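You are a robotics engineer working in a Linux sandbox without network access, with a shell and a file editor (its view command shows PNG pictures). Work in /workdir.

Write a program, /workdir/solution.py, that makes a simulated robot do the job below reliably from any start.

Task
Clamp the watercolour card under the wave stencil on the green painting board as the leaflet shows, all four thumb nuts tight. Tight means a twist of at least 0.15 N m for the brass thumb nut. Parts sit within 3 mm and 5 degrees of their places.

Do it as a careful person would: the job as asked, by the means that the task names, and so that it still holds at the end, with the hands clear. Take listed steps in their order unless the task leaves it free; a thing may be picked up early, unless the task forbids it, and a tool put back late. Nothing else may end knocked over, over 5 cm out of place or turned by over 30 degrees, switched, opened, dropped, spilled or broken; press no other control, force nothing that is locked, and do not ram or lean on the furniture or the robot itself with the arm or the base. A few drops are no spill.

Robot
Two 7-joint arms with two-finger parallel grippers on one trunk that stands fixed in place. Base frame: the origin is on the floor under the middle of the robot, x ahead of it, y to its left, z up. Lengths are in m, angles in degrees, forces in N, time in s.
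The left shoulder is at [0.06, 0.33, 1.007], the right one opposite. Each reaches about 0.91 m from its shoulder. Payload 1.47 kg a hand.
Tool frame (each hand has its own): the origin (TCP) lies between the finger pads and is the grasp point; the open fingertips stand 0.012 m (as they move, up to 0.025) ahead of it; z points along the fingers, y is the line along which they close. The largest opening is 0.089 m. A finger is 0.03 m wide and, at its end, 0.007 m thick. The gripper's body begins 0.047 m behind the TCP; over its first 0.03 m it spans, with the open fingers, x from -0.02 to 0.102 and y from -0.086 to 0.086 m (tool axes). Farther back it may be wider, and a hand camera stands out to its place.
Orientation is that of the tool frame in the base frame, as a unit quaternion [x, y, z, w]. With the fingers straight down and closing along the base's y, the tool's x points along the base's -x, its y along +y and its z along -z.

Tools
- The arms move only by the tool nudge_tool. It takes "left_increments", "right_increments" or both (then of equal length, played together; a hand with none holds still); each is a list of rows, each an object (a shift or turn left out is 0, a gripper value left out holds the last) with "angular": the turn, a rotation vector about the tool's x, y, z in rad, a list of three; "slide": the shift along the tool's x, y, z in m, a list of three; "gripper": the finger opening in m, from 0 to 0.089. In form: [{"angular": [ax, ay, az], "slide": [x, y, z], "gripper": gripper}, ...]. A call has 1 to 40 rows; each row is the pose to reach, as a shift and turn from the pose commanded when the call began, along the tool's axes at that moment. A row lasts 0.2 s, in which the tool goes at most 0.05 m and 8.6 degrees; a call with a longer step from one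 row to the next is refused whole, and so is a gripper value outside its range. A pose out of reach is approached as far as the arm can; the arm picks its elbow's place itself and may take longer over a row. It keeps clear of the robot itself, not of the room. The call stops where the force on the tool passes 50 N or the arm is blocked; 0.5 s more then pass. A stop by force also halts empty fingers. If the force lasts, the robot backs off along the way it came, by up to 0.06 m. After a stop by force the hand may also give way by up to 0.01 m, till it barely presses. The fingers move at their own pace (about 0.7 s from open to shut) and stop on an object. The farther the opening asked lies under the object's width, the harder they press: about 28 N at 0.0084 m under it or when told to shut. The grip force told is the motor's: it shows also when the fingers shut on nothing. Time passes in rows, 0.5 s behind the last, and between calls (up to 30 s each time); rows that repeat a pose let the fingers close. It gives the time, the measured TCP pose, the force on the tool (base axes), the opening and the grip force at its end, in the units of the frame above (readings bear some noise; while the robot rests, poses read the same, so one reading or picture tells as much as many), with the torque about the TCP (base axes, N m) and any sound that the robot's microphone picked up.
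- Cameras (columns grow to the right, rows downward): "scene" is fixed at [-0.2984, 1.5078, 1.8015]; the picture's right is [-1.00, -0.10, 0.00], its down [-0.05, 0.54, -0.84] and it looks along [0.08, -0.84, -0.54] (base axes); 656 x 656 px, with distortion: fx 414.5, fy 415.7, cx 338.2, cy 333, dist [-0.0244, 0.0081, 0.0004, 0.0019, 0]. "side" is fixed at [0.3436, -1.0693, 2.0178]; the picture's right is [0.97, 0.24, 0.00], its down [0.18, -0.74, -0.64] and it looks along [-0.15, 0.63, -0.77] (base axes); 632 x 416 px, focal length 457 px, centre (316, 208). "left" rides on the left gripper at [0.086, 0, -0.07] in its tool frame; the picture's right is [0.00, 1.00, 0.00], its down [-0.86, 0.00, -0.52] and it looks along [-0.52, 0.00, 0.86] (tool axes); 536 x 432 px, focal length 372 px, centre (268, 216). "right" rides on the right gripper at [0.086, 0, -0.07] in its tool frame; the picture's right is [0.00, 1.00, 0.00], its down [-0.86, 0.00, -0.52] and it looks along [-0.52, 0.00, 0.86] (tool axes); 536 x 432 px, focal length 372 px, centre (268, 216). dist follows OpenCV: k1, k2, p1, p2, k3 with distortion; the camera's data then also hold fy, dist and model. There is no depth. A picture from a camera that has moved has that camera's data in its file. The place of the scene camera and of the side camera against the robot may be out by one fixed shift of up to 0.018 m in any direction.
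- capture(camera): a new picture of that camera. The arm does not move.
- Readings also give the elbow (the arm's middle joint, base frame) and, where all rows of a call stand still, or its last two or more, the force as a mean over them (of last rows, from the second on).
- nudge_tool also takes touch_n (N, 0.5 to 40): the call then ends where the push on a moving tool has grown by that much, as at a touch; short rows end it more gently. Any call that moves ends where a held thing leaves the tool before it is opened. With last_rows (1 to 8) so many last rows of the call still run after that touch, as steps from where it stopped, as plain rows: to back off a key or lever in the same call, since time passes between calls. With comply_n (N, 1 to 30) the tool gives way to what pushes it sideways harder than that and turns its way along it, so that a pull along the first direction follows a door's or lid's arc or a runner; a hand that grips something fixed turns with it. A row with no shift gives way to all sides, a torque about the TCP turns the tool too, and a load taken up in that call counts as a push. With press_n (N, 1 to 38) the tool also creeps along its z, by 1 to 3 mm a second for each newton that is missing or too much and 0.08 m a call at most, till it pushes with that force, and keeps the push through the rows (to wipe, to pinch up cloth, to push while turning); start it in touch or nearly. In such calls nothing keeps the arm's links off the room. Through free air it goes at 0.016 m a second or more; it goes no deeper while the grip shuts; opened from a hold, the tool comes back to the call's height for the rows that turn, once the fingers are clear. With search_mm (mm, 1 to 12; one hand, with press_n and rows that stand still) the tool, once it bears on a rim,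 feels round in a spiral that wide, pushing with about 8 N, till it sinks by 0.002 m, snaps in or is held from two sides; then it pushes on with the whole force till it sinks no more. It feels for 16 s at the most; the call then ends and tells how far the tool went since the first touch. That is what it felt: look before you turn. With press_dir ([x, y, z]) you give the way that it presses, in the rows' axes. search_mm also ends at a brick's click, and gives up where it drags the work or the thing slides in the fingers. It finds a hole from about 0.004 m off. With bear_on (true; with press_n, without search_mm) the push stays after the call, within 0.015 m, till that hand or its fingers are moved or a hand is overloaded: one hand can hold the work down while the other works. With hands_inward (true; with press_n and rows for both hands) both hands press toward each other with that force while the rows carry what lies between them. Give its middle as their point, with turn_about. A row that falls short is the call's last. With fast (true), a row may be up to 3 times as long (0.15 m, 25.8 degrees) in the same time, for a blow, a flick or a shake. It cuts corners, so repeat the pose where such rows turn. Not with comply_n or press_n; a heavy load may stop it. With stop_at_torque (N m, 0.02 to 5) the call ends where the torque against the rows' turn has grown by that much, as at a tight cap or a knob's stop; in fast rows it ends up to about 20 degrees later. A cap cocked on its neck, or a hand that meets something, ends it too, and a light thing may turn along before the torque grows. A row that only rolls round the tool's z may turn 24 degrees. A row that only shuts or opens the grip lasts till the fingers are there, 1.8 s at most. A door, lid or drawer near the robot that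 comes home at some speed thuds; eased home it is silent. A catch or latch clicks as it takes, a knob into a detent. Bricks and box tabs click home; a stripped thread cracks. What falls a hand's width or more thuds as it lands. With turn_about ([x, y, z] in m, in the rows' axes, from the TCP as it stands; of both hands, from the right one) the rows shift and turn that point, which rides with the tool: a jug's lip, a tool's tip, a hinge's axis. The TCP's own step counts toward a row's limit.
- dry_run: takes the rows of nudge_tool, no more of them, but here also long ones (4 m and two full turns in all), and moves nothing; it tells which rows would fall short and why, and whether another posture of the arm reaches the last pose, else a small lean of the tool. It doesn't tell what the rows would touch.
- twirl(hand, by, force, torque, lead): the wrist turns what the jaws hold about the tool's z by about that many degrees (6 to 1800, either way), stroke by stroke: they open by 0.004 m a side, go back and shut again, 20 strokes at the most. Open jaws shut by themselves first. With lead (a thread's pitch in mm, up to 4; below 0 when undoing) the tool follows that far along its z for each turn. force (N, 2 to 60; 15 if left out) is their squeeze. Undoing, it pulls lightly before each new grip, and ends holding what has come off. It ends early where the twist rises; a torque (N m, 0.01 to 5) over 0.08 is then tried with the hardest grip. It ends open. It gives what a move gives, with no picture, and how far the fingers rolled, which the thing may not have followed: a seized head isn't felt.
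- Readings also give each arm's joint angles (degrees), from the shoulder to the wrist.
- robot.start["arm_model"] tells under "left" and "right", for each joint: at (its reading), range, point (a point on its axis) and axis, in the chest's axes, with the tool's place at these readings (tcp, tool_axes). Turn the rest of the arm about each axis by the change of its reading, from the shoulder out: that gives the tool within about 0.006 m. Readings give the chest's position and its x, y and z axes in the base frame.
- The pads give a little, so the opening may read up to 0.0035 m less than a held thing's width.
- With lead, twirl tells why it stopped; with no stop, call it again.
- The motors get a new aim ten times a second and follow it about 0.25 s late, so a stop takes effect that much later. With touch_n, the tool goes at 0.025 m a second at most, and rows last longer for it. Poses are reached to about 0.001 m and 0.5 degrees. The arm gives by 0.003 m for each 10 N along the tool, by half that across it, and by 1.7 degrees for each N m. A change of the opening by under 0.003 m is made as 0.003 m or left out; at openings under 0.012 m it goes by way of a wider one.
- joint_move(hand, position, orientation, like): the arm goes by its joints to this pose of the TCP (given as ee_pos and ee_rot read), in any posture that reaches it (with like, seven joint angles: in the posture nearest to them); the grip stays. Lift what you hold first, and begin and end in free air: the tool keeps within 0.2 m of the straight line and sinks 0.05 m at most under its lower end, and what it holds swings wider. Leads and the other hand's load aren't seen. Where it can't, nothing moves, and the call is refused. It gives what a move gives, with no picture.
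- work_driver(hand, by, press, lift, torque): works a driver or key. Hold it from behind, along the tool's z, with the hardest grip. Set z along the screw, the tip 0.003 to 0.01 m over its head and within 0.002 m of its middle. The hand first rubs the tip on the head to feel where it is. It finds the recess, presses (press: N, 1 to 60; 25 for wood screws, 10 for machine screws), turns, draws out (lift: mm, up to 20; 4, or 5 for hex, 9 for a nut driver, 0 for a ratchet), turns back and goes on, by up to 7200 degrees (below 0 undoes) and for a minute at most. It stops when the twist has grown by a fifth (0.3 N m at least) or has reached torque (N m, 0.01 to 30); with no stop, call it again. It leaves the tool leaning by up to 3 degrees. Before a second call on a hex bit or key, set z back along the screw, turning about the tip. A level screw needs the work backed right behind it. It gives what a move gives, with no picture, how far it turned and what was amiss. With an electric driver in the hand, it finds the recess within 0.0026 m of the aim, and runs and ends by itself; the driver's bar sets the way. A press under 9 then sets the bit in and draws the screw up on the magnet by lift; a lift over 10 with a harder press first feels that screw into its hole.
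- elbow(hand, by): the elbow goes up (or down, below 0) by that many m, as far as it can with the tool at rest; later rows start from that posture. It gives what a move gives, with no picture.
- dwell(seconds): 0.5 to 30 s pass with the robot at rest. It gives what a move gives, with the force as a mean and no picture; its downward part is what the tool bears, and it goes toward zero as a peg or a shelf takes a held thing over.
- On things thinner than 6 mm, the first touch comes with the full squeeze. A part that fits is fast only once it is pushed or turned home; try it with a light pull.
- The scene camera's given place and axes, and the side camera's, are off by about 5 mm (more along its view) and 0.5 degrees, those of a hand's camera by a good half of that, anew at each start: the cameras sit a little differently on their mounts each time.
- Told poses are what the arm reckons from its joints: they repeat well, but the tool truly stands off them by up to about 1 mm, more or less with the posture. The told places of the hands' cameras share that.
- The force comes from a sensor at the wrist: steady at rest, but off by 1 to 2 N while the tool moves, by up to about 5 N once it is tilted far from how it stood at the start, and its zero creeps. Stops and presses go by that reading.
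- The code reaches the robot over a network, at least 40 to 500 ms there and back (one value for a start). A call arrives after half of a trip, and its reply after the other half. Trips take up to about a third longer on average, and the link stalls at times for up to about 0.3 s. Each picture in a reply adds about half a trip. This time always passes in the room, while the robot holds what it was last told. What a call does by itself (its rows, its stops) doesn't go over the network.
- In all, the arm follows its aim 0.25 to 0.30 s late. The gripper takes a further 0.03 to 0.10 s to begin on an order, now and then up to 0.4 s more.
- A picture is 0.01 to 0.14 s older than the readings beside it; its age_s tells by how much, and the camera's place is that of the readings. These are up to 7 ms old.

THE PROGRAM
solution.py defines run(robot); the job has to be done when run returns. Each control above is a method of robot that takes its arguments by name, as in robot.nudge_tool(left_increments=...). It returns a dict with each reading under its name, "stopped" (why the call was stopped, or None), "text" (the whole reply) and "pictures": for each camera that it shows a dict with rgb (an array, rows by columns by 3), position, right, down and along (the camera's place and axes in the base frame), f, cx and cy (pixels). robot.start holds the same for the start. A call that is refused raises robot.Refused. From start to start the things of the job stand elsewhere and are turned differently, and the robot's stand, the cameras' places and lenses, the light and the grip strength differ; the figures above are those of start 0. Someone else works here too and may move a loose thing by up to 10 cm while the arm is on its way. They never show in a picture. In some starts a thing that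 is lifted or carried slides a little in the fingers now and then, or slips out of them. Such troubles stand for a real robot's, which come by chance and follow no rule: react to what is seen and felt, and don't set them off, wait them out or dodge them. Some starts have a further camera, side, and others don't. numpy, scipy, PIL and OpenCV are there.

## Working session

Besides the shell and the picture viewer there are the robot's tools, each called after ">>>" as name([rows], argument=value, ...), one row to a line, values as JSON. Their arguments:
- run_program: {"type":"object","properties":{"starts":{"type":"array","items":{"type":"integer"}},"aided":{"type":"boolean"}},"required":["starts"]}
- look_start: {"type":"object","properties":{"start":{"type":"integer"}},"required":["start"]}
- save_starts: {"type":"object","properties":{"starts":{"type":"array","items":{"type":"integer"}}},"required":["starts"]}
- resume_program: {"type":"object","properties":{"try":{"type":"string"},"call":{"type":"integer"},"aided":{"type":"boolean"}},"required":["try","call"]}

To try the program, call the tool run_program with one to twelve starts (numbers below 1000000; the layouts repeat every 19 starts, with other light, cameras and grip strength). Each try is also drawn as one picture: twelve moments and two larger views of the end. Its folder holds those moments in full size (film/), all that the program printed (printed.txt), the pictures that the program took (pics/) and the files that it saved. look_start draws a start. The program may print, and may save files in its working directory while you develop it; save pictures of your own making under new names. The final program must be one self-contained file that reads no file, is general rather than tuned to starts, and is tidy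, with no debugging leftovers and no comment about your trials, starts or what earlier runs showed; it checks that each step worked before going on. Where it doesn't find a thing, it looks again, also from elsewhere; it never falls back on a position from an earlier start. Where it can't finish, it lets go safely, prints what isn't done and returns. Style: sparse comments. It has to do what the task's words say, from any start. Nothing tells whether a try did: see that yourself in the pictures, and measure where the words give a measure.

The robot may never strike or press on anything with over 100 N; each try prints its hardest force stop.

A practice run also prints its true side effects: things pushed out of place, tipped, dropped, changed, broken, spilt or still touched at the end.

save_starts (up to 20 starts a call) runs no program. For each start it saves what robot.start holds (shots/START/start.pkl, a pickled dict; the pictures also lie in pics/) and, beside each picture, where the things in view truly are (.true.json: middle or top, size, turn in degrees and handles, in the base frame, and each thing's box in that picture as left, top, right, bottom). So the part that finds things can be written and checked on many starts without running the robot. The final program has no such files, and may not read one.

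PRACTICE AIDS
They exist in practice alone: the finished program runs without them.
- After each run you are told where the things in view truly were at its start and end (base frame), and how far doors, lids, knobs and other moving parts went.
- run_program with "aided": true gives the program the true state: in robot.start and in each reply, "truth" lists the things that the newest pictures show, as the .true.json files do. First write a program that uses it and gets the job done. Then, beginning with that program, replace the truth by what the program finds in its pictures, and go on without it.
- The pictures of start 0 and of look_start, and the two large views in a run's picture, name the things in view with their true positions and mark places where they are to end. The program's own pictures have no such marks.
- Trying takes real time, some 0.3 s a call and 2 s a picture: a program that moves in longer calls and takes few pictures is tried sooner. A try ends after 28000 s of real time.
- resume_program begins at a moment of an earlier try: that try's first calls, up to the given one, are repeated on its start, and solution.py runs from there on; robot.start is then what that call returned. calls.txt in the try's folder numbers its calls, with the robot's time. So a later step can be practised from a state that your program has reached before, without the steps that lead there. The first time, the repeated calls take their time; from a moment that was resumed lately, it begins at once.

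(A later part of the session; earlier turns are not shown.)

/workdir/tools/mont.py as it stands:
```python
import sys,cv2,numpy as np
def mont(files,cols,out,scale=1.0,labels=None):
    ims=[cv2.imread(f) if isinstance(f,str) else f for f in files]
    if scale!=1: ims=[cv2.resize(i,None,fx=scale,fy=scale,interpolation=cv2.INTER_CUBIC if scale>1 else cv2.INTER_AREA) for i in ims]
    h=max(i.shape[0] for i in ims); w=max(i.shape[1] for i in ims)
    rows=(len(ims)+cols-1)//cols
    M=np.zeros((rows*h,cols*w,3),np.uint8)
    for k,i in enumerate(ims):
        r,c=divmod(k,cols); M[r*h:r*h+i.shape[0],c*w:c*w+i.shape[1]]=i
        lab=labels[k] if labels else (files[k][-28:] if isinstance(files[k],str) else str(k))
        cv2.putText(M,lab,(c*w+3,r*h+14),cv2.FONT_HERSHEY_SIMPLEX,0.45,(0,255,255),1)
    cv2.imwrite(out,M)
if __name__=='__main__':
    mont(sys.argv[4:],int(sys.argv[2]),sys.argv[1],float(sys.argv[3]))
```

View /workdir/view/a.png

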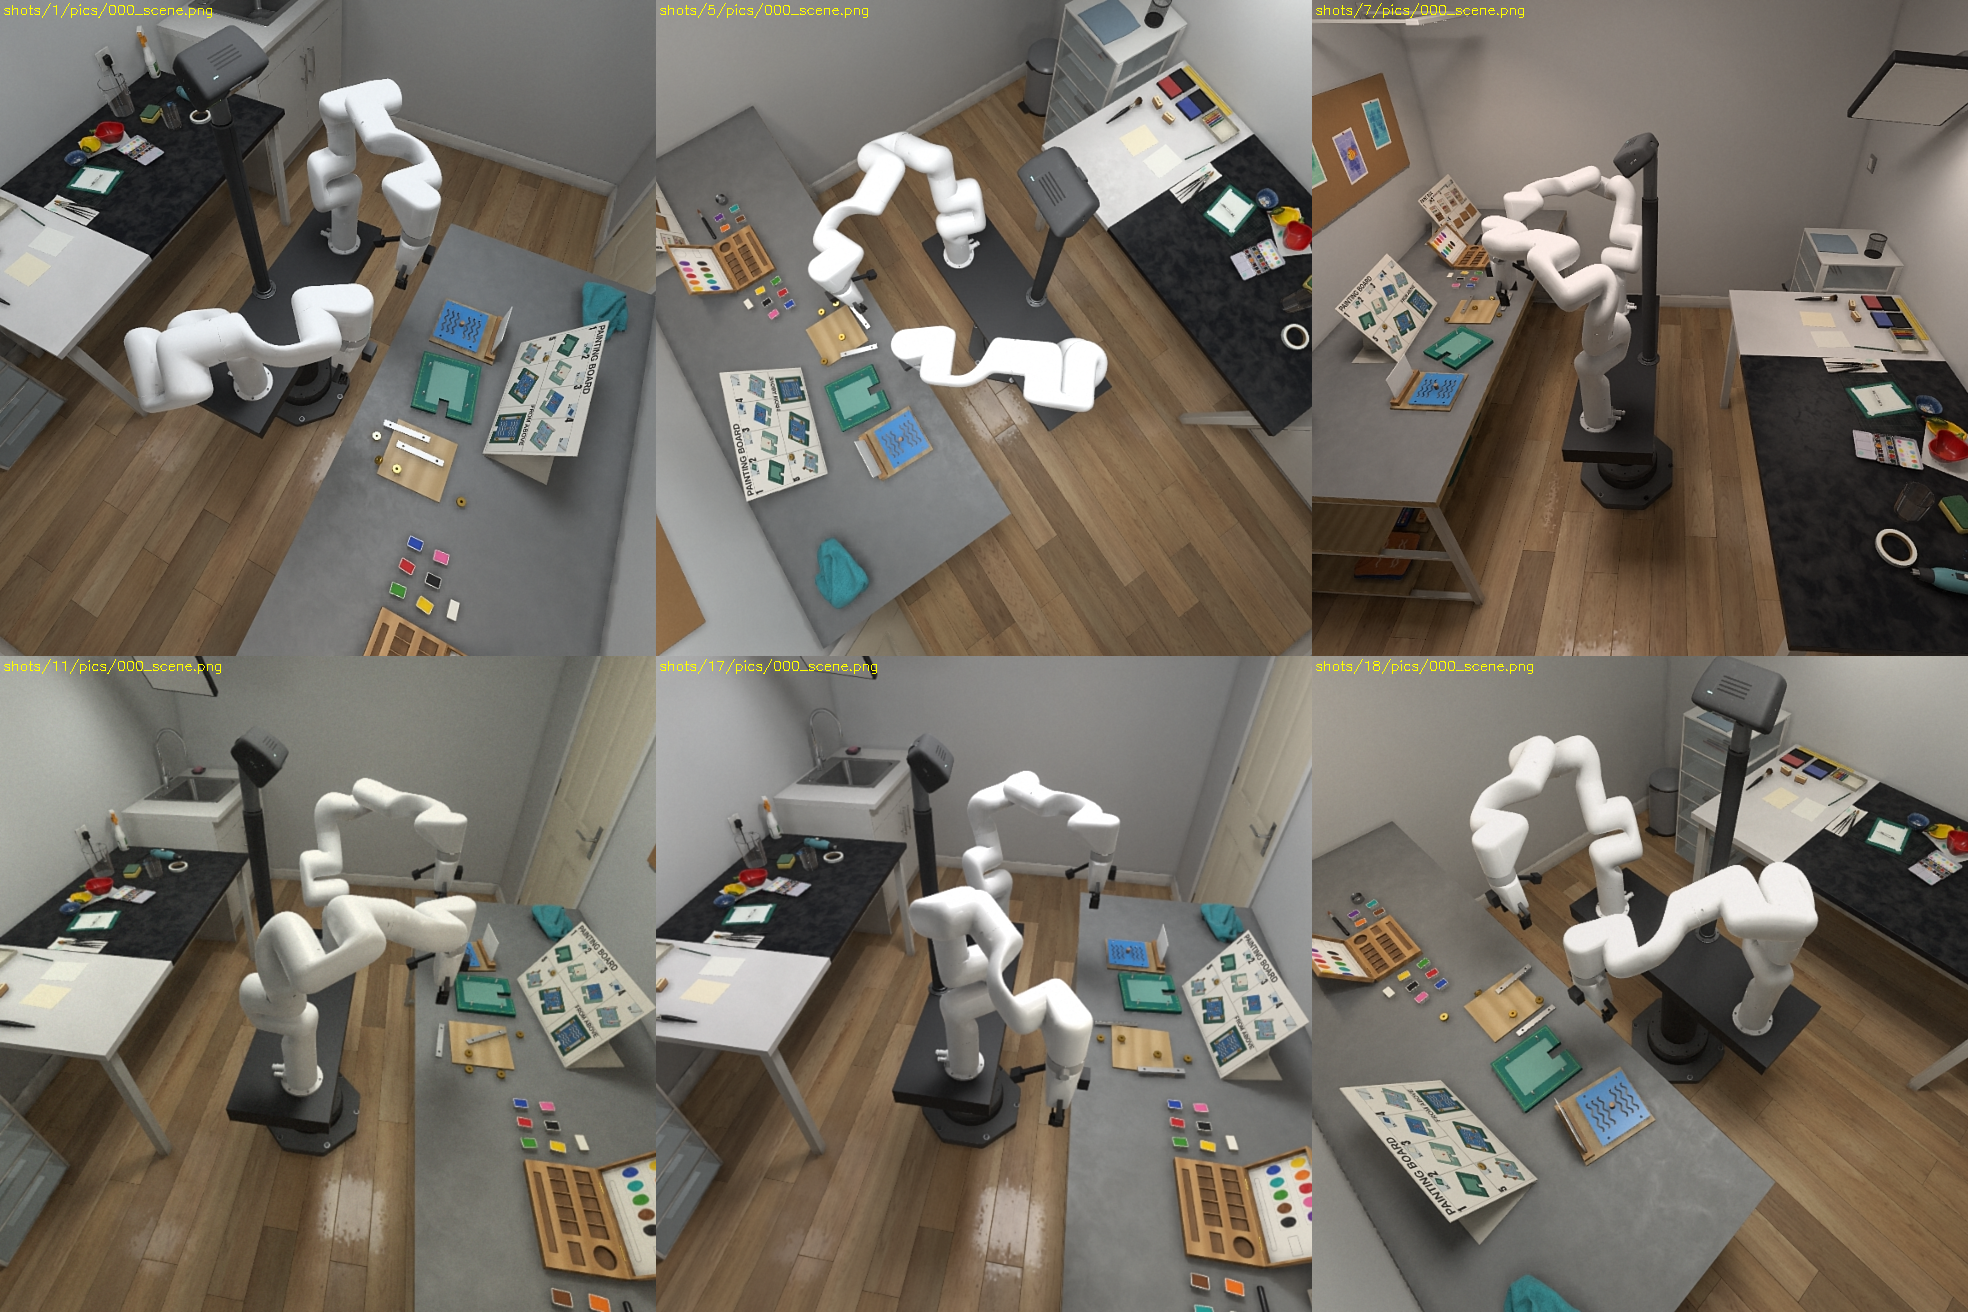

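```bash
cd /workdir; cat > tools/lib0.py <<'E'
import numpy as np, time, pickle
from scipy.spatial.transform import Rotation as Rot
Z=np.array([0,0,1.0])
def rot(axis,deg):
    axis=np.asarray(axis,float)
    return Rot.from_rotvec(axis/np.linalg.norm(axis)*np.radians(deg)).as_matrix()
def heading(a): return np.array([np.cos(np.radians(a)),np.sin(np.radians(a)),0])
def down(yaw=0.0, pitch=0.0):
    R0=np.array([[-1,0,0],[0,1,0],[0,0,-1.0]])
    return Rot.from_euler('z',yaw,degrees=True).as_matrix()@Rot.from_euler('y',-pitch,degrees=True).as_matrix()@R0
def truth(rep,name): return [t for t in rep['truth'] if name in t['name']]
class Arm:
    def __init__(s,robot,hand):
        s.r=robot; s.h=hand; s.upd(robot.start)
    def upd(s,rep):
        s.last=rep
        s.p=np.array(rep[s.h+'_ee_pos']); s.R=Rot.from_quat(rep[s.h+'_ee_rot']).as_matrix()
        s.q=np.array(rep[s.h+'_joint angles']); s.F=np.array(rep[s.h+'_contact_force']); s.M=np.array(rep[s.h+'_moment']); s.w=rep[s.h+'_gripper_width']; s.gf=rep[s.h+'_finger_force']
        return rep
    def show(s,tag=''):
        print(tag,'t',s.last['time_s'],'p',s.p,'rv',np.degrees(Rot.from_matrix(s.R@down().T).as_rotvec()).round(2),'F',s.F,'M',s.M,'w',s.w,s.gf,'q',s.q,s.last['stopped'] or '', s.last.get('sound',''))
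    def rows(s,rows,**kw):
        return s.upd(s.r.nudge_tool(**{s.h+'_increments':rows},**kw))
    def go(s,p,R=None,grip=None,step=0.04,astep=7,hold=0,spin=0,**kw):
        R=s.R if R is None else R
        d=s.R.T@(np.array(p)-s.p); a=Rot.from_matrix(s.R.T@R).as_rotvec()
        n=max(1,int(np.ceil(max(np.linalg.norm(d)/step,np.degrees(np.linalg.norm(a))/astep))))
        n=min(n,40-hold)
        rows=[dict(slide=list(d*k/n),angular=list(a*k/n)) for k in list(range(1,n+1))+[n]*hold]
        if grip is not None:
            for r in rows: r['gripper']=grip
        return s.rows(rows,**kw)
    def grip(s,w,n=2):
        return s.rows([dict(gripper=w)]*n)
    def jm(s,p,R,like=None):
        kw={} if like is None else dict(like=list(like))
        return s.upd(s.r.joint_move(hand=s.h,position=list(map(float,p)),orientation=list(Rot.from_matrix(R).as_quat()),**kw))
    def pic(s): return s.r.capture(camera=s.h)
E
cat tools/lib0.py > solution.py; cat >> solution.py <<'E'
def run(robot):
    L=Arm(robot,'left'); A=Arm(robot,'right')
    L.go([0.4,0.4,1.05],down(0))
    A.go([0.6,-0.45,0.9],down(-60)); A.show()
    for w in (0.089,0.06,0.04,0.026,0.018,0.0):
        A.go([0.52,-0.45,0.785],down(-60),grip=w,hold=4)
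        A.go([0.52,-0.45,0.74],touch_n=3,step=0.001); A.show('touch %g'%w)
        if w==0.089: print(A.last['text'])
        A.upd(robot.dwell(seconds=0.5)); A.show('   dwell')
        A.go([0.52,-0.45,0.785])
    A.go([0.52,-0.3,0.86],down(-40))
    c=np.array([0.544,-0.026,0]); ex=heading(-52); ey=heading(38)
    for u,v in ((0,0.02),(0.078,0),(0,0.086)):
        q=c+u*ex+v*ey
        A.go(q+Z*0.83,down(-52)); A.go(q+Z*0.79,hold=2)
        A.go(q+Z*0.76,touch_n=3,step=0.001); A.show('board %g %g'%(u,v))
        A.go(q+Z*0.83)
    # drag test
    q=c
    A.go(q+Z*0.83,grip=0.06,hold=3); A.go(q+Z*0.785,hold=2)
    A.go(q+Z*0.76,touch_n=3,step=0.001); A.show('board')
    A.rows([{}]*5,press_n=10); A.show('press')
    A.go(A.p+[0.07,0,0],step=0.005,press_n=10); A.show('drag'); print(A.last['text'])
    A.go(A.p+Z*0.1)
    print(truth(A.pic(),'green'))
E
```

```text
(no output)
```

>>> run_program(starts=[2], aided=true)

```text
start 2: the program ran to its end; ended at 95 s after 46 calls; force stops 0; side effects: none; picture: runs/004_start2/film.png
truly, at the start (base frame, m): green painting board middle [0.544, -0.026, 0.759], turned -52.0 degrees; stiff watercolour card middle [0.694, 0.225, 0.806], turned -180.0 degrees; wave stencil middle [0.572, 0.225, 0.767], turned -90.0 degrees; clamp bar middle [0.6, -0.199, 0.753], turned -90.0 degrees; clamp bar middle [0.634, -0.245, 0.753], turned 81.0 degrees; brass thumb nut middle [0.668, -0.38, 0.747], turned -89.0 degrees; brass thumb nut middle [0.509, -0.279, 0.755], turned -146.0 degrees; brass thumb nut middle [0.511, -0.364, 0.749], turned -72.0 degrees; brass thumb nut middle [0.827, -0.263, 0.747], turned -34.0 degrees; stencil rest middle [0.6, 0.225, 0.754], turned -90.0 degrees; clamp board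 middle [0.6, -0.265, 0.744], turned -90.0 degrees; painting board leaflet middle [0.878, 0.104, 0.873], turned -86.0 degrees
truly, at the end (base frame, m): green painting board middle [0.544, -0.026, 0.759], turned -52.0 degrees; stiff watercolour card middle [0.694, 0.225, 0.806], turned -180.0 degrees; wave stencil middle [0.572, 0.225, 0.767], turned -90.0 degrees; clamp bar middle [0.6, -0.199, 0.753], turned -90.0 degrees; clamp bar middle [0.634, -0.245, 0.753], turned 81.0 degrees; brass thumb nut middle [0.668, -0.38, 0.747], turned -89.0 degrees; brass thumb nut middle [0.509, -0.279, 0.755], turned -146.0 degrees; brass thumb nut middle [0.511, -0.364, 0.749], turned -72.0 degrees; brass thumb nut middle [0.827, -0.263, 0.747], turned -34.0 degrees; clamp board middle [0.6, -0.265, 0.744], turned -90.0 degrees; stencil rest middle [0.6, 0.225, 0.754], turned -90.0 degrees; painting board leaflet middle [0.878, 0.104, 0.873], turned -86.0 degrees
59.9  -66.6] stopped in row 13 (right hand): the force on the tool changed by as much as was asked; the commanded pose now lies on the row's line, as far along as the tool got 
board 0.078 0 t 72.9 p [ 0.5917 -0.0873  0.7827] rv [  0.12   0.24 -52.1 ] F [-0.1  0.1  0.6] M [-0.04  0.    0.01] w 0.0 22.6 q [ 160.   -53.4 -123.    96.5  -50.9   59.9  -73.7] stopped in row 11 (right hand): the force on the tool changed by as much as was asked; the commanded pose now lies on the row's line, as far along as the tool got 
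board 0 0.086 t 80.2 p [0.6119 0.0272 0.7825] rv [ -0.24   0.   -52.21] F [0.2 0.1 0.7] M [ 0.    0.03 -0.01] w 0.0 22.1 q [ 175.4  -74.  -108.8   71.   -68.4   78.5  -66.4] stopped in row 11 (right hand): the force on the tool changed by as much as was asked; the commanded pose now lies on the row's line, as far along as the tool got 
board t 87.6 p [ 0.5439 -0.0257  0.777 ] rv [ -0.36  -0.24 -52.1 ] F [-0.5 -0.5  1.3] M [ 0.04 -0.02  0.  ] w 0.06 0.2 q [ 158.3  -68.3 -105.8   98.1  -69.8   72.8  -57.7] stopped in row 12 (right hand): the force on the tool changed by as much as was asked; the commanded pose now lies on the row's line, as far along as the tool got 
press t 89.8 p [ 0.5448 -0.0252  0.7765] rv [  0.12   0.   -51.95] F [-1.2 -0.6 10.4] M [-0.09  0.04  0.02] w 0.06 2.6 q [ 158.1  -68.5 -105.7   98.1  -70.    72.4  -57.8]  
drag t 93.4 p [ 0.6112 -0.0223  0.7767] rv [ -0.12   0.12 -51.95] F [-6.1  1.3 10.8] M [-0.21  0.18 -0.12] w 0.0608 3.2 q [ 166.1  -72.5 -108.1   80.3  -68.9   76.2  -67.1]  
time_s: 93.4
left_ee_pos: [0.4001, 0.3998, 1.0501]
left_ee_rot: [0.003, 1.0, 0.0, 0.002]
left_contact_force: [-0.2, -0.1, -0.1]
left_moment: [0.0, -0.04, 0.0]
left_gripper_width: 0.0889
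left_finger_force: 0.0
left_joint angles: [30.2, -31.7, -32.4, 127.4, -16.6, 80.4, -175.6]
left_elbow: [-0.026, 0.413, 1.2799]
right_ee_pos: [0.6112, -0.0223, 0.7767]
right_ee_rot: [0.438, 0.899, -0.001, -0.001]
right_contact_force: [-6.1, 1.3, 10.8]
right_moment: [-0.21, 0.18, -0.12]
right_gripper_width: 0.0608
right_finger_force: 3.2
right_joint angles: [166.1, -72.5, -108.1, 80.3, -68.9, 76.2, -67.1]
right_elbow: [0.3481, -0.35, 1.0801]
right joints allow a turn about the tool's z of: [250.0, -110.0]
chest position: [-0.0004, 0.0, 1.0068]
chest axes: [[1.0, 0.0, 0.0004], [0.0, 1.0, 0.0], [-0.0004, 0.0, 1.0]]
[{'name': 'green painting board', 'centre': [0.544, -0.026, 0.759], 'size': [0.19, 0.2, 0.038], 'yaw': -52.0, 'tilt': 0, 'foot_top_z': [0.74, 0.777]}]
```

```bash
cd /workdir; grep -E "^(touch|   dwell|board| t )" runs/004_start2/printed.txt | sed 's/stopped in row.*//' | cut -c1-200
```

```text
 t 4.7 p [ 0.5998 -0.4503  0.9007] rv [ -0.12  -0.24 -60.26] F [0.6 0.2 0.7] M [-0.02  0.05 -0.01] w 0.0889 0.2 q [ 117.8  -33.  -120.   101.8  -31.8   63.9 -111.4]  
touch 0.089 t 13.9 p [ 0.5206 -0.4502  0.7525] rv [  0.12   0.48 -59.75] F [-0.3 -0.1  0.5] M [-0.01 -0.01  0.  ] w 0.0889 0.2 q [ 115.   -35.6 -129.7  124.2  -43.6   40.3 -104.7] 
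   dwell t 15.0 p [ 0.5207 -0.4501  0.7525] rv [  0.12   0.48 -59.75] F [-0.2  0.   0.4] M [-0.01 -0.02 -0.01] w 0.0889 0.1 q [ 115.   -35.6 -129.7  124.2  -43.6   40.3 -104.7]  
touch 0.06 t 22.9 p [ 0.5206 -0.4486  0.7613] rv [  0.12  -0.24 -60.16] F [ 0.  -0.3  0.7] M [0.   0.01 0.  ] w 0.06 0.2 q [ 113.4  -34.8 -127.6  124.8  -43.8   40.8 -103.7] 
   dwell t 24.0 p [ 0.521  -0.4496  0.7615] rv [  0.    -0.36 -60.16] F [-0.2  0.   0.2] M [ 0.   -0.01  0.  ] w 0.06 0.2 q [ 113.3  -34.8 -127.6  124.8  -43.8   40.8 -103.8]  
touch 0.04 t 31.4 p [ 0.5205 -0.4501  0.7644] rv [  0.12   0.36 -59.75] F [-0.2  0.   0.7] M [-0.01 -0.01  0.  ] w 0.0399 0.0 q [ 112.1  -35.4 -126.1  124.2  -43.7   42.4 -104.6] 
   dwell t 32.5 p [ 0.5205 -0.4501  0.7644] rv [  0.12   0.36 -59.75] F [-0.3  0.1  0.5] M [-0.03  0.   -0.01] w 0.0399 0.0 q [ 112.1  -35.4 -126.1  124.2  -43.7   42.4 -104.6]  
touch 0.026 t 39.5 p [ 0.5211 -0.4497  0.7652] rv [ -0.36   0.12 -59.75] F [-0.2 -0.1  0.6] M [0. 0. 0.] w 0.0258 0.0 q [ 111.9  -35.6 -125.6  124.2  -44.7   42.8 -103.7] 
   dwell t 40.6 p [ 0.5211 -0.4497  0.7652] rv [ -0.36   0.12 -59.75] F [-0.2  0.2  0.4] M [-0.03  0.    0.01] w 0.0258 0.0 q [ 111.9  -35.6 -125.6  124.2  -44.7   42.8 -103.6]  
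touch 0.018 t 47.5 p [ 0.5202 -0.4498  0.7656] rv [  0.    -0.36 -60.16] F [-0.2  0.2  0.2] M [-0.02 -0.03 -0.01] w 0.0179 0.1 q [ 110.9  -35.7 -124.9  124.7  -45.4   42.3 -102.8] 
   dwell t 48.6 p [ 0.5202 -0.4498  0.7657] rv [  0.    -0.36 -60.16] F [-0.3 -0.1  0. ] M [ 0.02 -0.03 -0.01] w 0.0179 0.0 q [ 110.9  -35.7 -124.9  124.8  -45.5   42.2 -102.8]  
touch 0 t 55.8 p [ 0.5206 -0.4502  0.7646] rv [  0.12   0.36 -60.26] F [-0.2  0.1  0.1] M [-0.01 -0.03  0.  ] w 0.0 23.0 q [ 110.6  -36.8 -124.3  124.   -45.6   43.5 -102.9] 
   dwell t 57.0 p [ 0.5206 -0.4502  0.7646] rv [  0.12   0.36 -60.26] F [-0.3  0.1  0.1] M [-0.02 -0.03 -0.01] w 0.0 22.0 q [ 110.6  -36.8 -124.3  124.   -45.6   43.5 -102.9]  
board 0 0.02 t 66.6 p [ 0.5599 -0.0136  0.7804] rv [  0.12   0.24 -52.1 ] F [-0.1  0.   0.6] M [-0.01  0.    0.01] w 0.0 22.0 q [ 169.3  -54.  -124.2   94.6  -50.3   59.9  -66.6] 
board 0.078 0 t 72.9 p [ 0.5917 -0.0873  0.7827] rv [  0.12   0.24 -52.1 ] F [-0.1  0.1  0.6] M [-0.04  0.    0.01] w 0.0 22.6 q [ 160.   -53.4 -123.    96.5  -50.9   59.9  -73.7] 
board 0 0.086 t 80.2 p [0.6119 0.0272 0.7825] rv [ -0.24   0.   -52.21] F [0.2 0.1 0.7] M [ 0.    0.03 -0.01] w 0.0 22.1 q [ 175.4  -74.  -108.8   71.   -68.4   78.5  -66.4] 
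board t 87.6 p [ 0.5439 -0.0257  0.777 ] rv [ -0.36  -0.24 -52.1 ] F [-0.5 -0.5  1.3] M [ 0.04 -0.02  0.  ] w 0.06 0.2 q [ 158.3  -68.3 -105.8   98.1  -69.8   72.8  -57.7] 
```

```bash
cd /workdir; sed -i "s/s.last\['stopped'\] or ''/(s.last['stopped'] or '')[:90]/" tools/lib0.py; cat tools/lib0.py > solution.py; cat >> solution.py <<'E'
def run(robot):
    L=Arm(robot,'left'); A=Arm(robot,'right')
    L.go([0.4,0.4,1.05],down(-20))
    b=truth(robot.start,'green')[0]
    c=np.array(b['centre'])*[1,1,0]; ex=heading(b['yaw']); ey=heading(b['yaw']+90)
    # push the far side toward the robot
    n=max((ex,-ex,ey,-ey),key=lambda v:v[0])
    yaw=np.degrees(np.arctan2(n[1],n[0]))-90
    q=c+n*0.125
    R=rot(np.cross(n,Z),15)@down(yaw)
    A.go(q+Z*0.86,R,grip=0.0); A.show()
    A.go(q+Z*0.771,hold=1); A.show()
    for k in range(9):
        A.go(A.p-n*0.011,step=0.002,touch_n=20); A.show('push')
        if A.last['stopped']: break
    A.go(A.p+n*0.01)
    A.go(A.p+Z*0.1-n*0.1)
    print(truth(A.pic(),'green'))
E
```

```text
(no output)
```

>>> run_program(starts=[2,13,16], aided=true)

```text
start 2: the program ran to its end; ended at 26 s after 15 calls; force stops 0; side effects: none; picture: runs/005_start2/film.png
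truly, at the start (base frame, m): green painting board middle [0.544, -0.026, 0.759], turned -52.0 degrees; stiff watercolour card middle [0.694, 0.225, 0.806], turned -180.0 degrees; wave stencil middle [0.572, 0.225, 0.767], turned -90.0 degrees; clamp bar middle [0.6, -0.199, 0.753], turned -90.0 degrees; clamp bar middle [0.634, -0.245, 0.753], turned 81.0 degrees; brass thumb nut middle [0.668, -0.38, 0.747], turned -89.0 degrees; brass thumb nut middle [0.509, -0.279, 0.755], turned -146.0 degrees; brass thumb nut middle [0.511, -0.364, 0.749], turned -72.0 degrees; brass thumb nut middle [0.827, -0.263, 0.747], turned -34.0 degrees; stencil rest middle [0.6, 0.225, 0.754], turned -90.0 degrees; clamp board middle [0.6, -0.265, 0.744], turned -90.0 degrees; painting board leaflet middle [0.878, 0.104, 0.873], turned -86.0 degrees
truly, at the end (base frame, m): green painting board middle [0.48, -0.075, 0.759], turned -53.0 degrees; stiff watercolour card middle [0.694, 0.225, 0.806], turned -180.0 degrees; wave stencil middle [0.572, 0.225, 0.767], turned -90.0 degrees; clamp bar middle [0.6, -0.2, 0.753], turned -90.0 degrees; clamp bar middle [0.634, -0.245, 0.753], turned 81.0 degrees; brass thumb nut middle [0.668, -0.38, 0.747], turned -89.0 degrees; brass thumb nut middle [0.509, -0.28, 0.755], turned -146.0 degrees; brass thumb nut middle [0.511, -0.365, 0.749], turned -71.0 degrees; brass thumb nut middle [0.827, -0.263, 0.747], turned -34.0 degrees; clamp board middle [0.6, -0.266, 0.744], turned -90.0 degrees; stencil rest middle [0.6, 0.225, 0.754], turned -90.0 degrees; painting board leaflet middle [0.878, 0.104, 0.873], turned -86.0 degrees
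 t 5.9 p [0.6438 0.0509 0.8606] rv [ 13.93  -6.9  -51.89] F [ 0.3 -0.2  0.1] M [0.03 0.01 0.01] w 0.0 22.7 q [  64.7   50.7  -46.9   79.6   46.    52.6 -118.9]  
 t 7.3 p [0.6415 0.05   0.77  ] rv [ 14.03  -6.9  -51.73] F [0.  0.  0.3] M [ 0.    0.01 -0.01] w 0.0 22.8 q [  62.8   57.8  -41.7   81.3   51.9   43.9 -123. ]  
push t 9.2 p [0.6325 0.0434 0.7703] rv [ 14.03  -6.9  -51.73] F [0.1 0.2 0.1] M [-0.03  0.01 -0.02] w 0.0 23.3 q [  64.    55.9  -41.7   85.    52.2   42.4 -124.2]  
push t 11.0 p [0.6263 0.0391 0.7728] rv [ 14.39  -7.14 -51.61] F [4.  3.2 2. ] M [ 0.01 -0.03  0.  ] w 0.0 22.6 q [  65.    54.1  -41.7   87.9   52.4   41.  -125.3]  
push t 12.9 p [0.6187 0.0331 0.7743] rv [ 14.52  -7.14 -51.66] F [5.3 4.1 3. ] M [ 0.03 -0.05  0.02] w 0.0 22.9 q [  66.    52.3  -41.7   91.1   52.7   39.5 -126.4]  
push t 14.7 p [0.6092 0.0264 0.7747] rv [ 14.52  -7.14 -51.66] F [5.5 4.5 3. ] M [-0.02 -0.08  0.  ] w 0.0 22.9 q [  67.1   50.4  -41.6   94.4   53.    38.1 -127.5]  
push t 16.6 p [0.6007 0.0195 0.7749] rv [ 14.63  -7.26 -51.76] F [5.  3.9 2.6] M [ 0.07 -0.05  0.  ] w 0.0 22.4 q [  68.9   49.3  -42.8   97.4   54.5   37.5 -129. ]  
push t 18.4 p [0.5922 0.0123 0.7754] rv [ 14.63  -7.26 -51.76] F [5.  4.1 2.8] M [ 0.01 -0.09 -0.01] w 0.0 23.6 q [  69.8   47.4  -42.9  100.4   54.7   36.2 -130.1]  
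push t 20.3 p [0.5843 0.0063 0.7757] rv [ 14.63  -7.26 -51.76] F [5.8 4.5 3.8] M [ 0.04 -0.03  0.01] w 0.0 22.4 q [  70.6   45.8  -42.8  103.1   55.    34.9 -131. ]  
push t 22.1 p [ 0.5748 -0.001   0.7759] rv [ 14.63  -7.26 -51.76] F [4.6 4.2 3.1] M [ 0.05 -0.07  0.  ] w 0.0 22.3 q [  71.5   44.   -42.9  106.    55.    33.7 -131.8]  
push t 24.0 p [ 0.5659 -0.0077  0.7761] rv [ 14.63  -7.26 -51.76] F [5.2 4.  2.8] M [ 0.03 -0.09  0.  ] w 0.0 22.2 q [  72.3   42.3  -42.8  108.8   55.2   32.3 -132.7]  
[{'name': 'green painting board', 'centre': [0.48, -0.075, 0.759], 'size': [0.19, 0.2, 0.038], 'yaw': -53.0, 'tilt': 0, 'foot_top_z': [0.74, 0.777]}]

start 13: the program ran to its end; ended at 27 s after 15 calls; force stops 0; side effects: none; picture: runs/005_start13/film.png
truly, at the start (base frame, m): green painting board middle [0.531, -0.005, 0.759], turned -76.0 degrees; stiff watercolour card middle [0.694, 0.225, 0.806], turned -180.0 degrees; wave stencil middle [0.572, 0.225, 0.767], turned -90.0 degrees; clamp bar middle [0.592, -0.177, 0.753], turned -61.0 degrees; clamp bar middle [0.481, -0.252, 0.751], turned 84.0 degrees; brass thumb nut middle [0.641, -0.333, 0.755], turned 69.0 degrees; brass thumb nut middle [0.558, -0.375, 0.747], turned 169.0 degrees; brass thumb nut middle [0.633, -0.384, 0.747], turned -121.0 degrees; brass thumb nut middle [0.714, -0.301, 0.747], turned 102.0 degrees; clamp board middle [0.6, -0.265, 0.744], turned -90.0 degrees; stencil rest middle [0.6, 0.225, 0.754], turned -90.0 degrees
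truly, at the end (base frame, m): green painting board middle [0.45, -0.024, 0.759], turned -76.0 degrees; stiff watercolour card middle [0.694, 0.225, 0.806], turned -180.0 degrees; wave stencil middle [0.572, 0.225, 0.767], turned -90.0 degrees; clamp bar middle [0.592, -0.177, 0.753], turned -61.0 degrees; clamp bar middle [0.481, -0.252, 0.751], turned 84.0 degrees; brass thumb nut middle [0.641, -0.333, 0.755], turned 69.0 degrees; brass thumb nut middle [0.558, -0.375, 0.747], turned 169.0 degrees; brass thumb nut middle [0.633, -0.384, 0.747], turned -121.0 degrees; brass thumb nut middle [0.714, -0.301, 0.747], turned 102.0 degrees; clamp board middle [0.6, -0.265, 0.744], turned -90.0 degrees; stencil rest middle [0.6, 0.225, 0.754], turned -90.0 degrees; painting board leaflet middle [0.905, 0.087, 0.873], turned -97.0 degrees
 t 5.7 p [0.653  0.0242 0.8615] rv [ 12.75  -9.78 -75.78] F [ 1.1 -0.2  0.7] M [ 0.    0.15 -0.01] w 0.0 19.4 q [ 66.1  51.2 -49.5  81.   41.4  51.5 -93.4]  
 t 7.2 p [0.6519 0.0255 0.7689] rv [ 12.62 -10.02 -75.61] F [ 0.5  0.5 -0.2] M [-0.08  0.06 -0.01] w 0.0 19.4 q [ 62.9  58.  -42.4  82.3  44.8  41.8 -95.2]  
push t 9.1 p [0.641  0.0236 0.7695] rv [ 12.62  -9.9  -75.62] F [ 0.6  0.5 -0.3] M [-0.07  0.08 -0.01] w 0.0 19.4 q [ 65.3  56.9 -43.7  85.5  46.3  41.  -96.3]  
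push t 10.9 p [0.6335 0.021  0.7719] rv [ 13.   -10.28 -75.66] F [6.5 1.5 1.3] M [-0.03  0.04  0.01] w 0.0 19.7 q [ 66.7  55.3 -43.9  88.6  46.5  39.3 -96.8]  
push t 12.8 p [0.623  0.0183 0.7728] rv [ 13.   -10.28 -75.66] F [6.9 1.9 1.5] M [-0.05  0.02  0.01] w 0.0 19.2 q [ 68.3  53.6 -44.   91.7  46.5  38.1 -97.2]  
push t 14.7 p [0.6122 0.0157 0.7734] rv [ 13.12 -10.28 -75.65] F [6.6 2.  3.2] M [-0.03  0.04  0.01] w 0.0 19.5 q [ 69.8  51.9 -44.1  94.9  46.5  36.6 -97.6]  
push t 16.6 p [0.6015 0.0133 0.7735] rv [ 13.12 -10.28 -75.65] F [6.6 2.2 2.8] M [-0.07  0.03 -0.01] w 0.0 19.4 q [ 71.2  50.3 -44.2  97.8  46.5  35.3 -97.8]  
push t 18.5 p [0.5911 0.0106 0.7738] rv [ 13.25 -10.4  -75.64] F [6.3 1.9 3.1] M [-0.09  0.02 -0.01] w 0.0 19.4 q [ 72.7  48.8 -44.3 100.7  46.5  33.9 -98. ]  
push t 20.3 p [0.5806 0.0082 0.774 ] rv [ 13.12 -10.28 -75.65] F [6.  1.6 3.1] M [-0.06  0.06  0.  ] w 0.0 19.6 q [ 74.8  47.9 -45.4 103.2  47.8  33.3 -98.7]  
push t 22.2 p [0.5703 0.0056 0.7735] rv [ 13.25 -10.28 -75.65] F [7.4 2.7 2.5] M [-0.07  0.01  0.  ] w 0.0 19.4 q [ 76.2  46.4 -45.5 105.8  47.8  32.  -98.9]  
push t 24.1 p [0.5597 0.003  0.7738] rv [ 13.25 -10.28 -75.65] F [7.1 1.7 3.1] M [-0.07  0.01  0.  ] w 0.0 19.6 q [ 77.6  44.9 -45.6 108.4  47.7  30.8 -98.9]  
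[{'name': 'green painting board', 'centre': [0.45, -0.024, 0.759], 'size': [0.19, 0.2, 0.038], 'yaw': -76.0, 'tilt': 0, 'foot_top_z': [0.74, 0.777]}]

start 16: the program ran to its end; ended at 27 s after 15 calls; force stops 0; side effects: none; picture: runs/005_start16/film.png
truly, at the start (base frame, m): green painting board middle [0.539, 0.029, 0.759], turned 5.0 degrees; stiff watercolour card middle [0.706, 0.261, 0.806], turned -180.0 degrees; wave stencil middle [0.584, 0.261, 0.767], turned -90.0 degrees; clamp bar middle [0.55, -0.209, 0.753], turned 2.0 degrees; clamp bar middle [0.668, -0.212, 0.753], turned -97.0 degrees; brass thumb nut middle [0.483, -0.17, 0.747], turned 131.0 degrees; brass thumb nut middle [0.616, -0.28, 0.755], turned 58.0 degrees; brass thumb nut middle [0.487, -0.234, 0.747], turned -100.0 degrees; brass thumb nut middle [0.706, -0.095, 0.747], turned 17.0 degrees; clamp board middle [0.614, -0.223, 0.744], turned -88.0 degrees; large blue pan middle [0.697, -0.432, 0.748], turned -88.0 degrees; large red pan middle [0.697, -0.492, 0.748], turned -94.0 degrees; stencil rest middle [0.612, 0.261, 0.754], turned -90.0 degrees
truly, at the end (base frame, m): green painting board middle [0.471, 0.02, 0.759], turned 4.0 degrees; stiff watercolour card middle [0.706, 0.261, 0.806], turned -180.0 degrees; wave stencil middle [0.584, 0.261, 0.767], turned -90.0 degrees; clamp bar middle [0.55, -0.209, 0.753], turned 2.0 degrees; clamp bar middle [0.668, -0.212, 0.753], turned -97.0 degrees; brass thumb nut middle [0.483, -0.17, 0.747], turned 131.0 degrees; brass thumb nut middle [0.616, -0.28, 0.755], turned 58.0 degrees; brass thumb nut middle [0.487, -0.234, 0.747], turned -100.0 degrees; brass thumb nut middle [0.706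, -0.095, 0.747], turned 17.0 degrees; clamp board middle [0.614, -0.223, 0.744], turned -88.0 degrees; stencil rest middle [0.612, 0.261, 0.754], turned -90.0 degrees
 t 5.5 p [0.6638 0.0399 0.8598] rv [ 12.23 -11.1  -84.49] F [ 0.  -0.2 -0.7] M [ 0.02 -0.02  0.  ] w 0.0 17.7 q [ 175.3  -68.7 -106.5   70.9  -77.2   74.2  -31.1]  
 t 7.0 p [0.6625 0.0395 0.7706] rv [ 12.23 -11.1  -84.49] F [ 0.3 -0.3  0.1] M [0.04 0.04 0.02] w 0.0 17.5 q [ 175.1  -76.5 -109.6   72.7  -84.5   68.3  -27.6]  
push t 8.9 p [0.6527 0.0384 0.7714] rv [ 12.36 -11.22 -84.47] F [ 0.1 -0.4 -0.2] M [0.05 0.   0.02] w 0.0 17.0 q [ 173.7  -75.6 -109.5   76.   -84.8   68.   -25.9]  
push t 10.8 p [0.6433 0.0368 0.7718] rv [ 12.62 -11.23 -84.7 ] F [ 3.6  1.1 -0.2] M [-0.01 -0.12 -0.03] w 0.0 17.4 q [ 172.2  -74.7 -109.4   79.2  -85.2   67.7  -23.9]  
push t 12.6 p [0.6345 0.0354 0.7745] rv [ 12.75 -11.48 -84.68] F [6.2 0.2 2.6] M [ 0.03 -0.07 -0.03] w 0.0 16.6 q [ 170.9  -73.7 -109.1   82.1  -85.4   67.5  -22.3]  
push t 14.5 p [0.6243 0.0343 0.7758] rv [ 12.88 -11.49 -84.75] F [6.6 0.1 3.4] M [ 0.05 -0.13  0.02] w 0.0 16.9 q [ 169.7  -72.8 -108.8   85.   -85.6   67.3  -20.7]  
push t 16.4 p [0.6141 0.0335 0.7765] rv [ 12.88 -11.62 -84.75] F [7.5 0.8 4.3] M [ 0.   -0.09 -0.01] w 0.0 16.9 q [ 168.5  -72.  -108.6   87.7  -85.9   67.1  -19. ]  
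push t 18.3 p [0.6037 0.033  0.7774] rv [ 13.   -11.49 -84.83] F [8.4 0.1 5.5] M [ 0.   -0.07  0.  ] w 0.0 17.4 q [ 167.5  -71.2 -108.3   90.4  -86.1   66.9  -17.3]  
push t 20.1 p [0.5919 0.0325 0.7775] rv [ 13.14 -11.5  -84.9 ] F [7.6 1.1 5.5] M [ 0.06 -0.09 -0.05] w 0.0 17.6 q [ 166.3  -70.4 -108.    93.3  -86.5   66.5  -15.5]  
push t 22.0 p [0.5817 0.0312 0.7774] rv [ 13.14 -11.75 -84.89] F [8.  0.9 5.9] M [ 0.   -0.13 -0.06] w 0.0 17.1 q [ 165.4  -69.6 -107.8   95.7  -86.7   66.4  -14. ]  
push t 23.9 p [0.5698 0.0298 0.7776] rv [ 12.88 -11.62 -84.75] F [7.6 0.1 4.8] M [ 0.02 -0.1   0.03] w 0.0 17.7 q [ 164.4  -68.9 -107.4   98.3  -86.7   66.3  -12.6]  
[{'name': 'green painting board', 'centre': [0.471, 0.02, 0.759], 'size': [0.19, 0.2, 0.038], 'yaw': 4.0, 'tilt': 0, 'foot_top_z': [0.74, 0.777]}]
```

```bash
cd /workdir; cat >> tools/lib0.py <<'E'
import builtins
_log=open('log.txt','w')
def print(*a): builtins.print(*a,file=_log,flush=True)
E
cat tools/lib0.py > solution.py; cat >> solution.py <<'E'
def run(robot):
    L=Arm(robot,'left'); A=Arm(robot,'right')
    A.go([0.42,-0.4,1.05],down(-40))
    b=truth(robot.start,'green')[0]; cd=truth(robot.start,'card')[0]
    c=np.array(b['centre'])*[1,1,0]; ex=heading(b['yaw']); ey=heading(b['yaw']+90)
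    # close look at the notch and the studs
    L.go(c-0.03*ey+Z*0.86,down(b['yaw']+90,25)); L.go(c-0.03*ey+Z*0.79,hold=2); L.pic(); 
    L.go(c+0.02*ex+0.03*ey+Z*0.80,down(b['yaw']+90,10),hold=2); L.pic(); 
    L.go(L.p+Z*0.15)
    top=np.array(cd['centre']); top[2]=0.86
    L.go(top+Z*0.1,down(90),grip=0.04); L.show()
    L.go(top+Z*0.008,hold=2,step=0.02); L.show(); L.pic()
    L.grip(0.0,5); L.show('gripped')
    L.go(L.p+Z*0.06,step=0.01); L.show('lifted'); print(truth(L.pic(),'card'))
    reach=0.108+0.008
    th=30
    zt=ex*np.cos(np.radians(th))-Z*np.sin(np.radians(th))
    xt=-ey
    R=np.column_stack([xt,np.cross(zt,xt),zt])
    foot=c+ex*0.053+Z*0.756
    L.go(c+Z*0.97,down(b['yaw']+90)); L.show()
    L.go(foot-zt*reach+Z*0.06,R); L.show(); 
    L.go(foot-zt*reach+Z*0.01,R,hold=2); L.show(); print(truth(L.pic(),'card'))
    robot.capture(camera='side'); robot.capture(camera='scene')
    L.go(foot-zt*reach+Z*0.001,R,hold=2,step=0.002); L.show('down'); print(truth(L.pic(),'card'))
    L.grip(0.02,4); L.show('open'); print(truth(L.pic(),'card'))
    L.go(L.p-zt*0.03,step=0.003); L.show('out'); print(L.last['text'][-200:]); print(truth(L.pic(),'card'))
    L.go(L.p+Z*0.1)
    L.go(c+Z*0.85+0.03*ey,down(b['yaw']+90,-20),grip=0.089,hold=2); print(truth(L.pic(),'card'))
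E
```

```text
(no output)
```

>>> run_program(starts=[2], aided=true)

```text
start 2: the program ran to its end; ended at 36 s after 28 calls; force stops 0; side effects: none; picture: runs/006_start2/film.png
truly, at the start (base frame, m): green painting board middle [0.544, -0.026, 0.759], turned -52.0 degrees; stiff watercolour card middle [0.694, 0.225, 0.806], turned -180.0 degrees; wave stencil middle [0.572, 0.225, 0.767], turned -90.0 degrees; clamp bar middle [0.6, -0.199, 0.753], turned -90.0 degrees; clamp bar middle [0.634, -0.245, 0.753], turned 81.0 degrees; brass thumb nut middle [0.668, -0.38, 0.747], turned -89.0 degrees; brass thumb nut middle [0.509, -0.279, 0.755], turned -146.0 degrees; brass thumb nut middle [0.511, -0.364, 0.749], turned -72.0 degrees; brass thumb nut middle [0.827, -0.263, 0.747], turned -34.0 degrees; stencil rest middle [0.6, 0.225, 0.754], turned -90.0 degrees; clamp board middle [0.6, -0.265, 0.744], turned -90.0 degrees; painting board leaflet middle [0.878, 0.104, 0.873], turned -86.0 degrees
truly, at the end (base frame, m): green painting board middle [0.544, -0.026, 0.759], turned -52.0 degrees; stiff watercolour card middle [0.543, -0.024, 0.757], turned -51.0 degrees; wave stencil middle [0.573, 0.225, 0.767], turned -90.0 degrees; clamp bar middle [0.6, -0.199, 0.753], turned -90.0 degrees; clamp bar middle [0.634, -0.245, 0.753], turned 81.0 degrees; brass thumb nut middle [0.668, -0.38, 0.747], turned -89.0 degrees; brass thumb nut middle [0.509, -0.279, 0.755], turned -146.0 degrees; brass thumb nut middle [0.511, -0.364, 0.749], turned -72.0 degrees; brass thumb nut middle [0.827, -0.263, 0.747], turned -34.0 degrees; stencil rest middle [0.601, 0.225, 0.754], turned -90.0 degrees; clamp board middle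 [0.6, -0.265, 0.744], turned -90.0 degrees; painting board leaflet middle [0.878, 0.104, 0.873], turned -86.0 degrees; large blue pan middle [0.697, -0.482, 0.748], turned -88.0 degrees; large red pan middle [0.697, -0.542, 0.748], turned -94.0 degrees
```

```bash
cd /workdir; d=$(ls -d runs/* | tail -1); ls $d $d/pics/*.png; cat $d/log.txt | cut -c1-230; python3 tools/mont.py view/a.png 3 1.1 $(ls $d/pics/*.png | tail -n +5)
```

```text
runs/006_start2/pics/000_left.png
runs/006_start2/pics/000_right.png
runs/006_start2/pics/000_scene.png
runs/006_start2/pics/000_side.png
runs/006_start2/pics/005_left.png
runs/006_start2/pics/007_left.png
runs/006_start2/pics/012_left.png
runs/006_start2/pics/016_left.png
runs/006_start2/pics/021_left.png
runs/006_start2/pics/022_side.png
runs/006_start2/pics/023_scene.png
runs/006_start2/pics/025_left.png
runs/006_start2/pics/027_left.png
runs/006_start2/pics/030_left.png
runs/006_start2/pics/033_left.png

runs/006_start2:
calls.txt
film
film.png
log.txt
pics
printed.txt
solution.py
 t 11.4 p [0.6941 0.2254 0.9598] rv [-0.13  0.13 90.16] F [-0.4  0.4  0. ] M [-0.04 -0.05  0.  ] w 0.0399 0.0 q [  9.7  36.3  -0.6  67.4   0.4  76.3 -80.8]  
 t 13.4 p [0.6942 0.2246 0.8687] rv [ 0.  0. 90.] F [0.  0.1 0. ] M [-0.01  0.    0.  ] w 0.0399 0.0 q [  9.5  39.3  -0.1  77.5   0.   63.2 -80.5]  
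gripped t 15.8 p [0.694  0.2246 0.8677] rv [ 0.13  0.13 90.08] F [-1.1 -0.1 -0.1] M [0.   0.09 0.08] w 0.0019 23.8 q [  9.5  39.4  -0.1  77.4   0.1  63.4 -80.4]  
lifted t 17.6 p [0.694  0.2246 0.9276] rv [ 0.  0. 90.] F [ 0.   0.  -0.6] M [-0.01 -0.01  0.  ] w 0.0019 24.4 q [  9.3  36.7   0.2  71.9  -0.2  71.4 -80.5]  
[{'name': 'stiff watercolour card', 'centre': [0.694, 0.225, 0.866], 'size': [0.108, 0.14, 0.002], 'yaw': -139.0, 'tilt': 90, 'foot_top_z': [0.812, 0.92]}]
 t 20.2 p [ 0.5431 -0.0257  0.9702] rv [ 0.23  0.12 37.81] F [ 0.1 -0.3 -0.3] M [0.04 0.02 0.01] w 0.0019 23.8 q [  24.1   26.6   16.1   81.8   -7.5   72.8 -101.4]  
 t 22.7 p [0.5158 0.0119 0.8743] rv [-57.88 -20.27  34.19] F [-0.1 -0.1 -0.1] M [ 0.02 -0.01  0.03] w 0.0019 24.5 q [ -39.    61.9   79.3  143.9   23.3  -41.6 -169.7]  
 t 24.1 p [0.5145 0.0108 0.8234] rv [-57.72 -19.65  34.53] F [-0.4 -0.1 -0.4] M [-0.01 -0.04  0.07] w 0.0019 24.3 q [ -33.3   63.8   67.1  142.8    8.7  -43.9 -160. ]  
[{'name': 'stiff watercolour card', 'centre': [0.546, -0.033, 0.792], 'size': [0.108, 0.14, 0.002], 'yaw': -53.0, 'tilt': 150, 'foot_top_z': [0.764, 0.821]}]
down t 26.9 p [0.515  0.0117 0.8151] rv [-57.88 -19.66  34.55] F [-0.4  0.2  0.2] M [-0.06 -0.07  0.1 ] w 0.0019 24.4 q [ -30.1   60.2   61.2  142.5    1.2  -44.1 -150.8]  
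[{'name': 'stiff watercolour card', 'centre': [0.547, -0.032, 0.784], 'size': [0.108, 0.14, 0.002], 'yaw': -53.0, 'tilt': 150, 'foot_top_z': [0.756, 0.812]}]
open t 28.7 p [0.5147 0.0115 0.815 ] rv [-57.6  -19.77  34.66] F [-0.4  0.  -0.3] M [-0.02 -0.04  0.06] w 0.0201 0.0 q [ -29.9   59.8   61.1  142.5    1.6  -44.1 -150.7]  
[{'name': 'stiff watercolour card', 'centre': [0.547, -0.031, 0.779], 'size': [0.108, 0.14, 0.002], 'yaw': -52.0, 'tilt': 155, 'foot_top_z': [0.756, 0.803]}]
out t 31.5 p [0.4985 0.0319 0.831 ] rv [-57.6  -19.77  34.66] F [-0.2 -0.1 -0.3] M [-0.03 -0.05  0.04] w 0.0201 0.2 q [ -35.4   55.9   63.6  148.4    0.5  -44.  -148.7]  
_elbow: [0.0072, -0.4941, 1.2499]
left joints allow a turn about the tool's z of: [160.0, -360.0]
chest position: [-0.0001, 0.0, 1.0068]
chest axes: [[1.0, 0.0, 0.0], [0.0, 1.0, 0.0], [0.0, 0.0, 1.0]]
[{'name': 'stiff watercolour card', 'centre': [0.543, -0.024, 0.757], 'size': [0.108, 0.14, 0.002], 'yaw': -51.0, 'tilt': 179, 'foot_top_z': [0.755, 0.759]}]
[{'name': 'stiff watercolour card', 'centre': [0.543, -0.024, 0.757], 'size': [0.108, 0.14, 0.002], 'yaw': -51.0, 'tilt': 179, 'foot_top_z': [0.755, 0.759]}]
```

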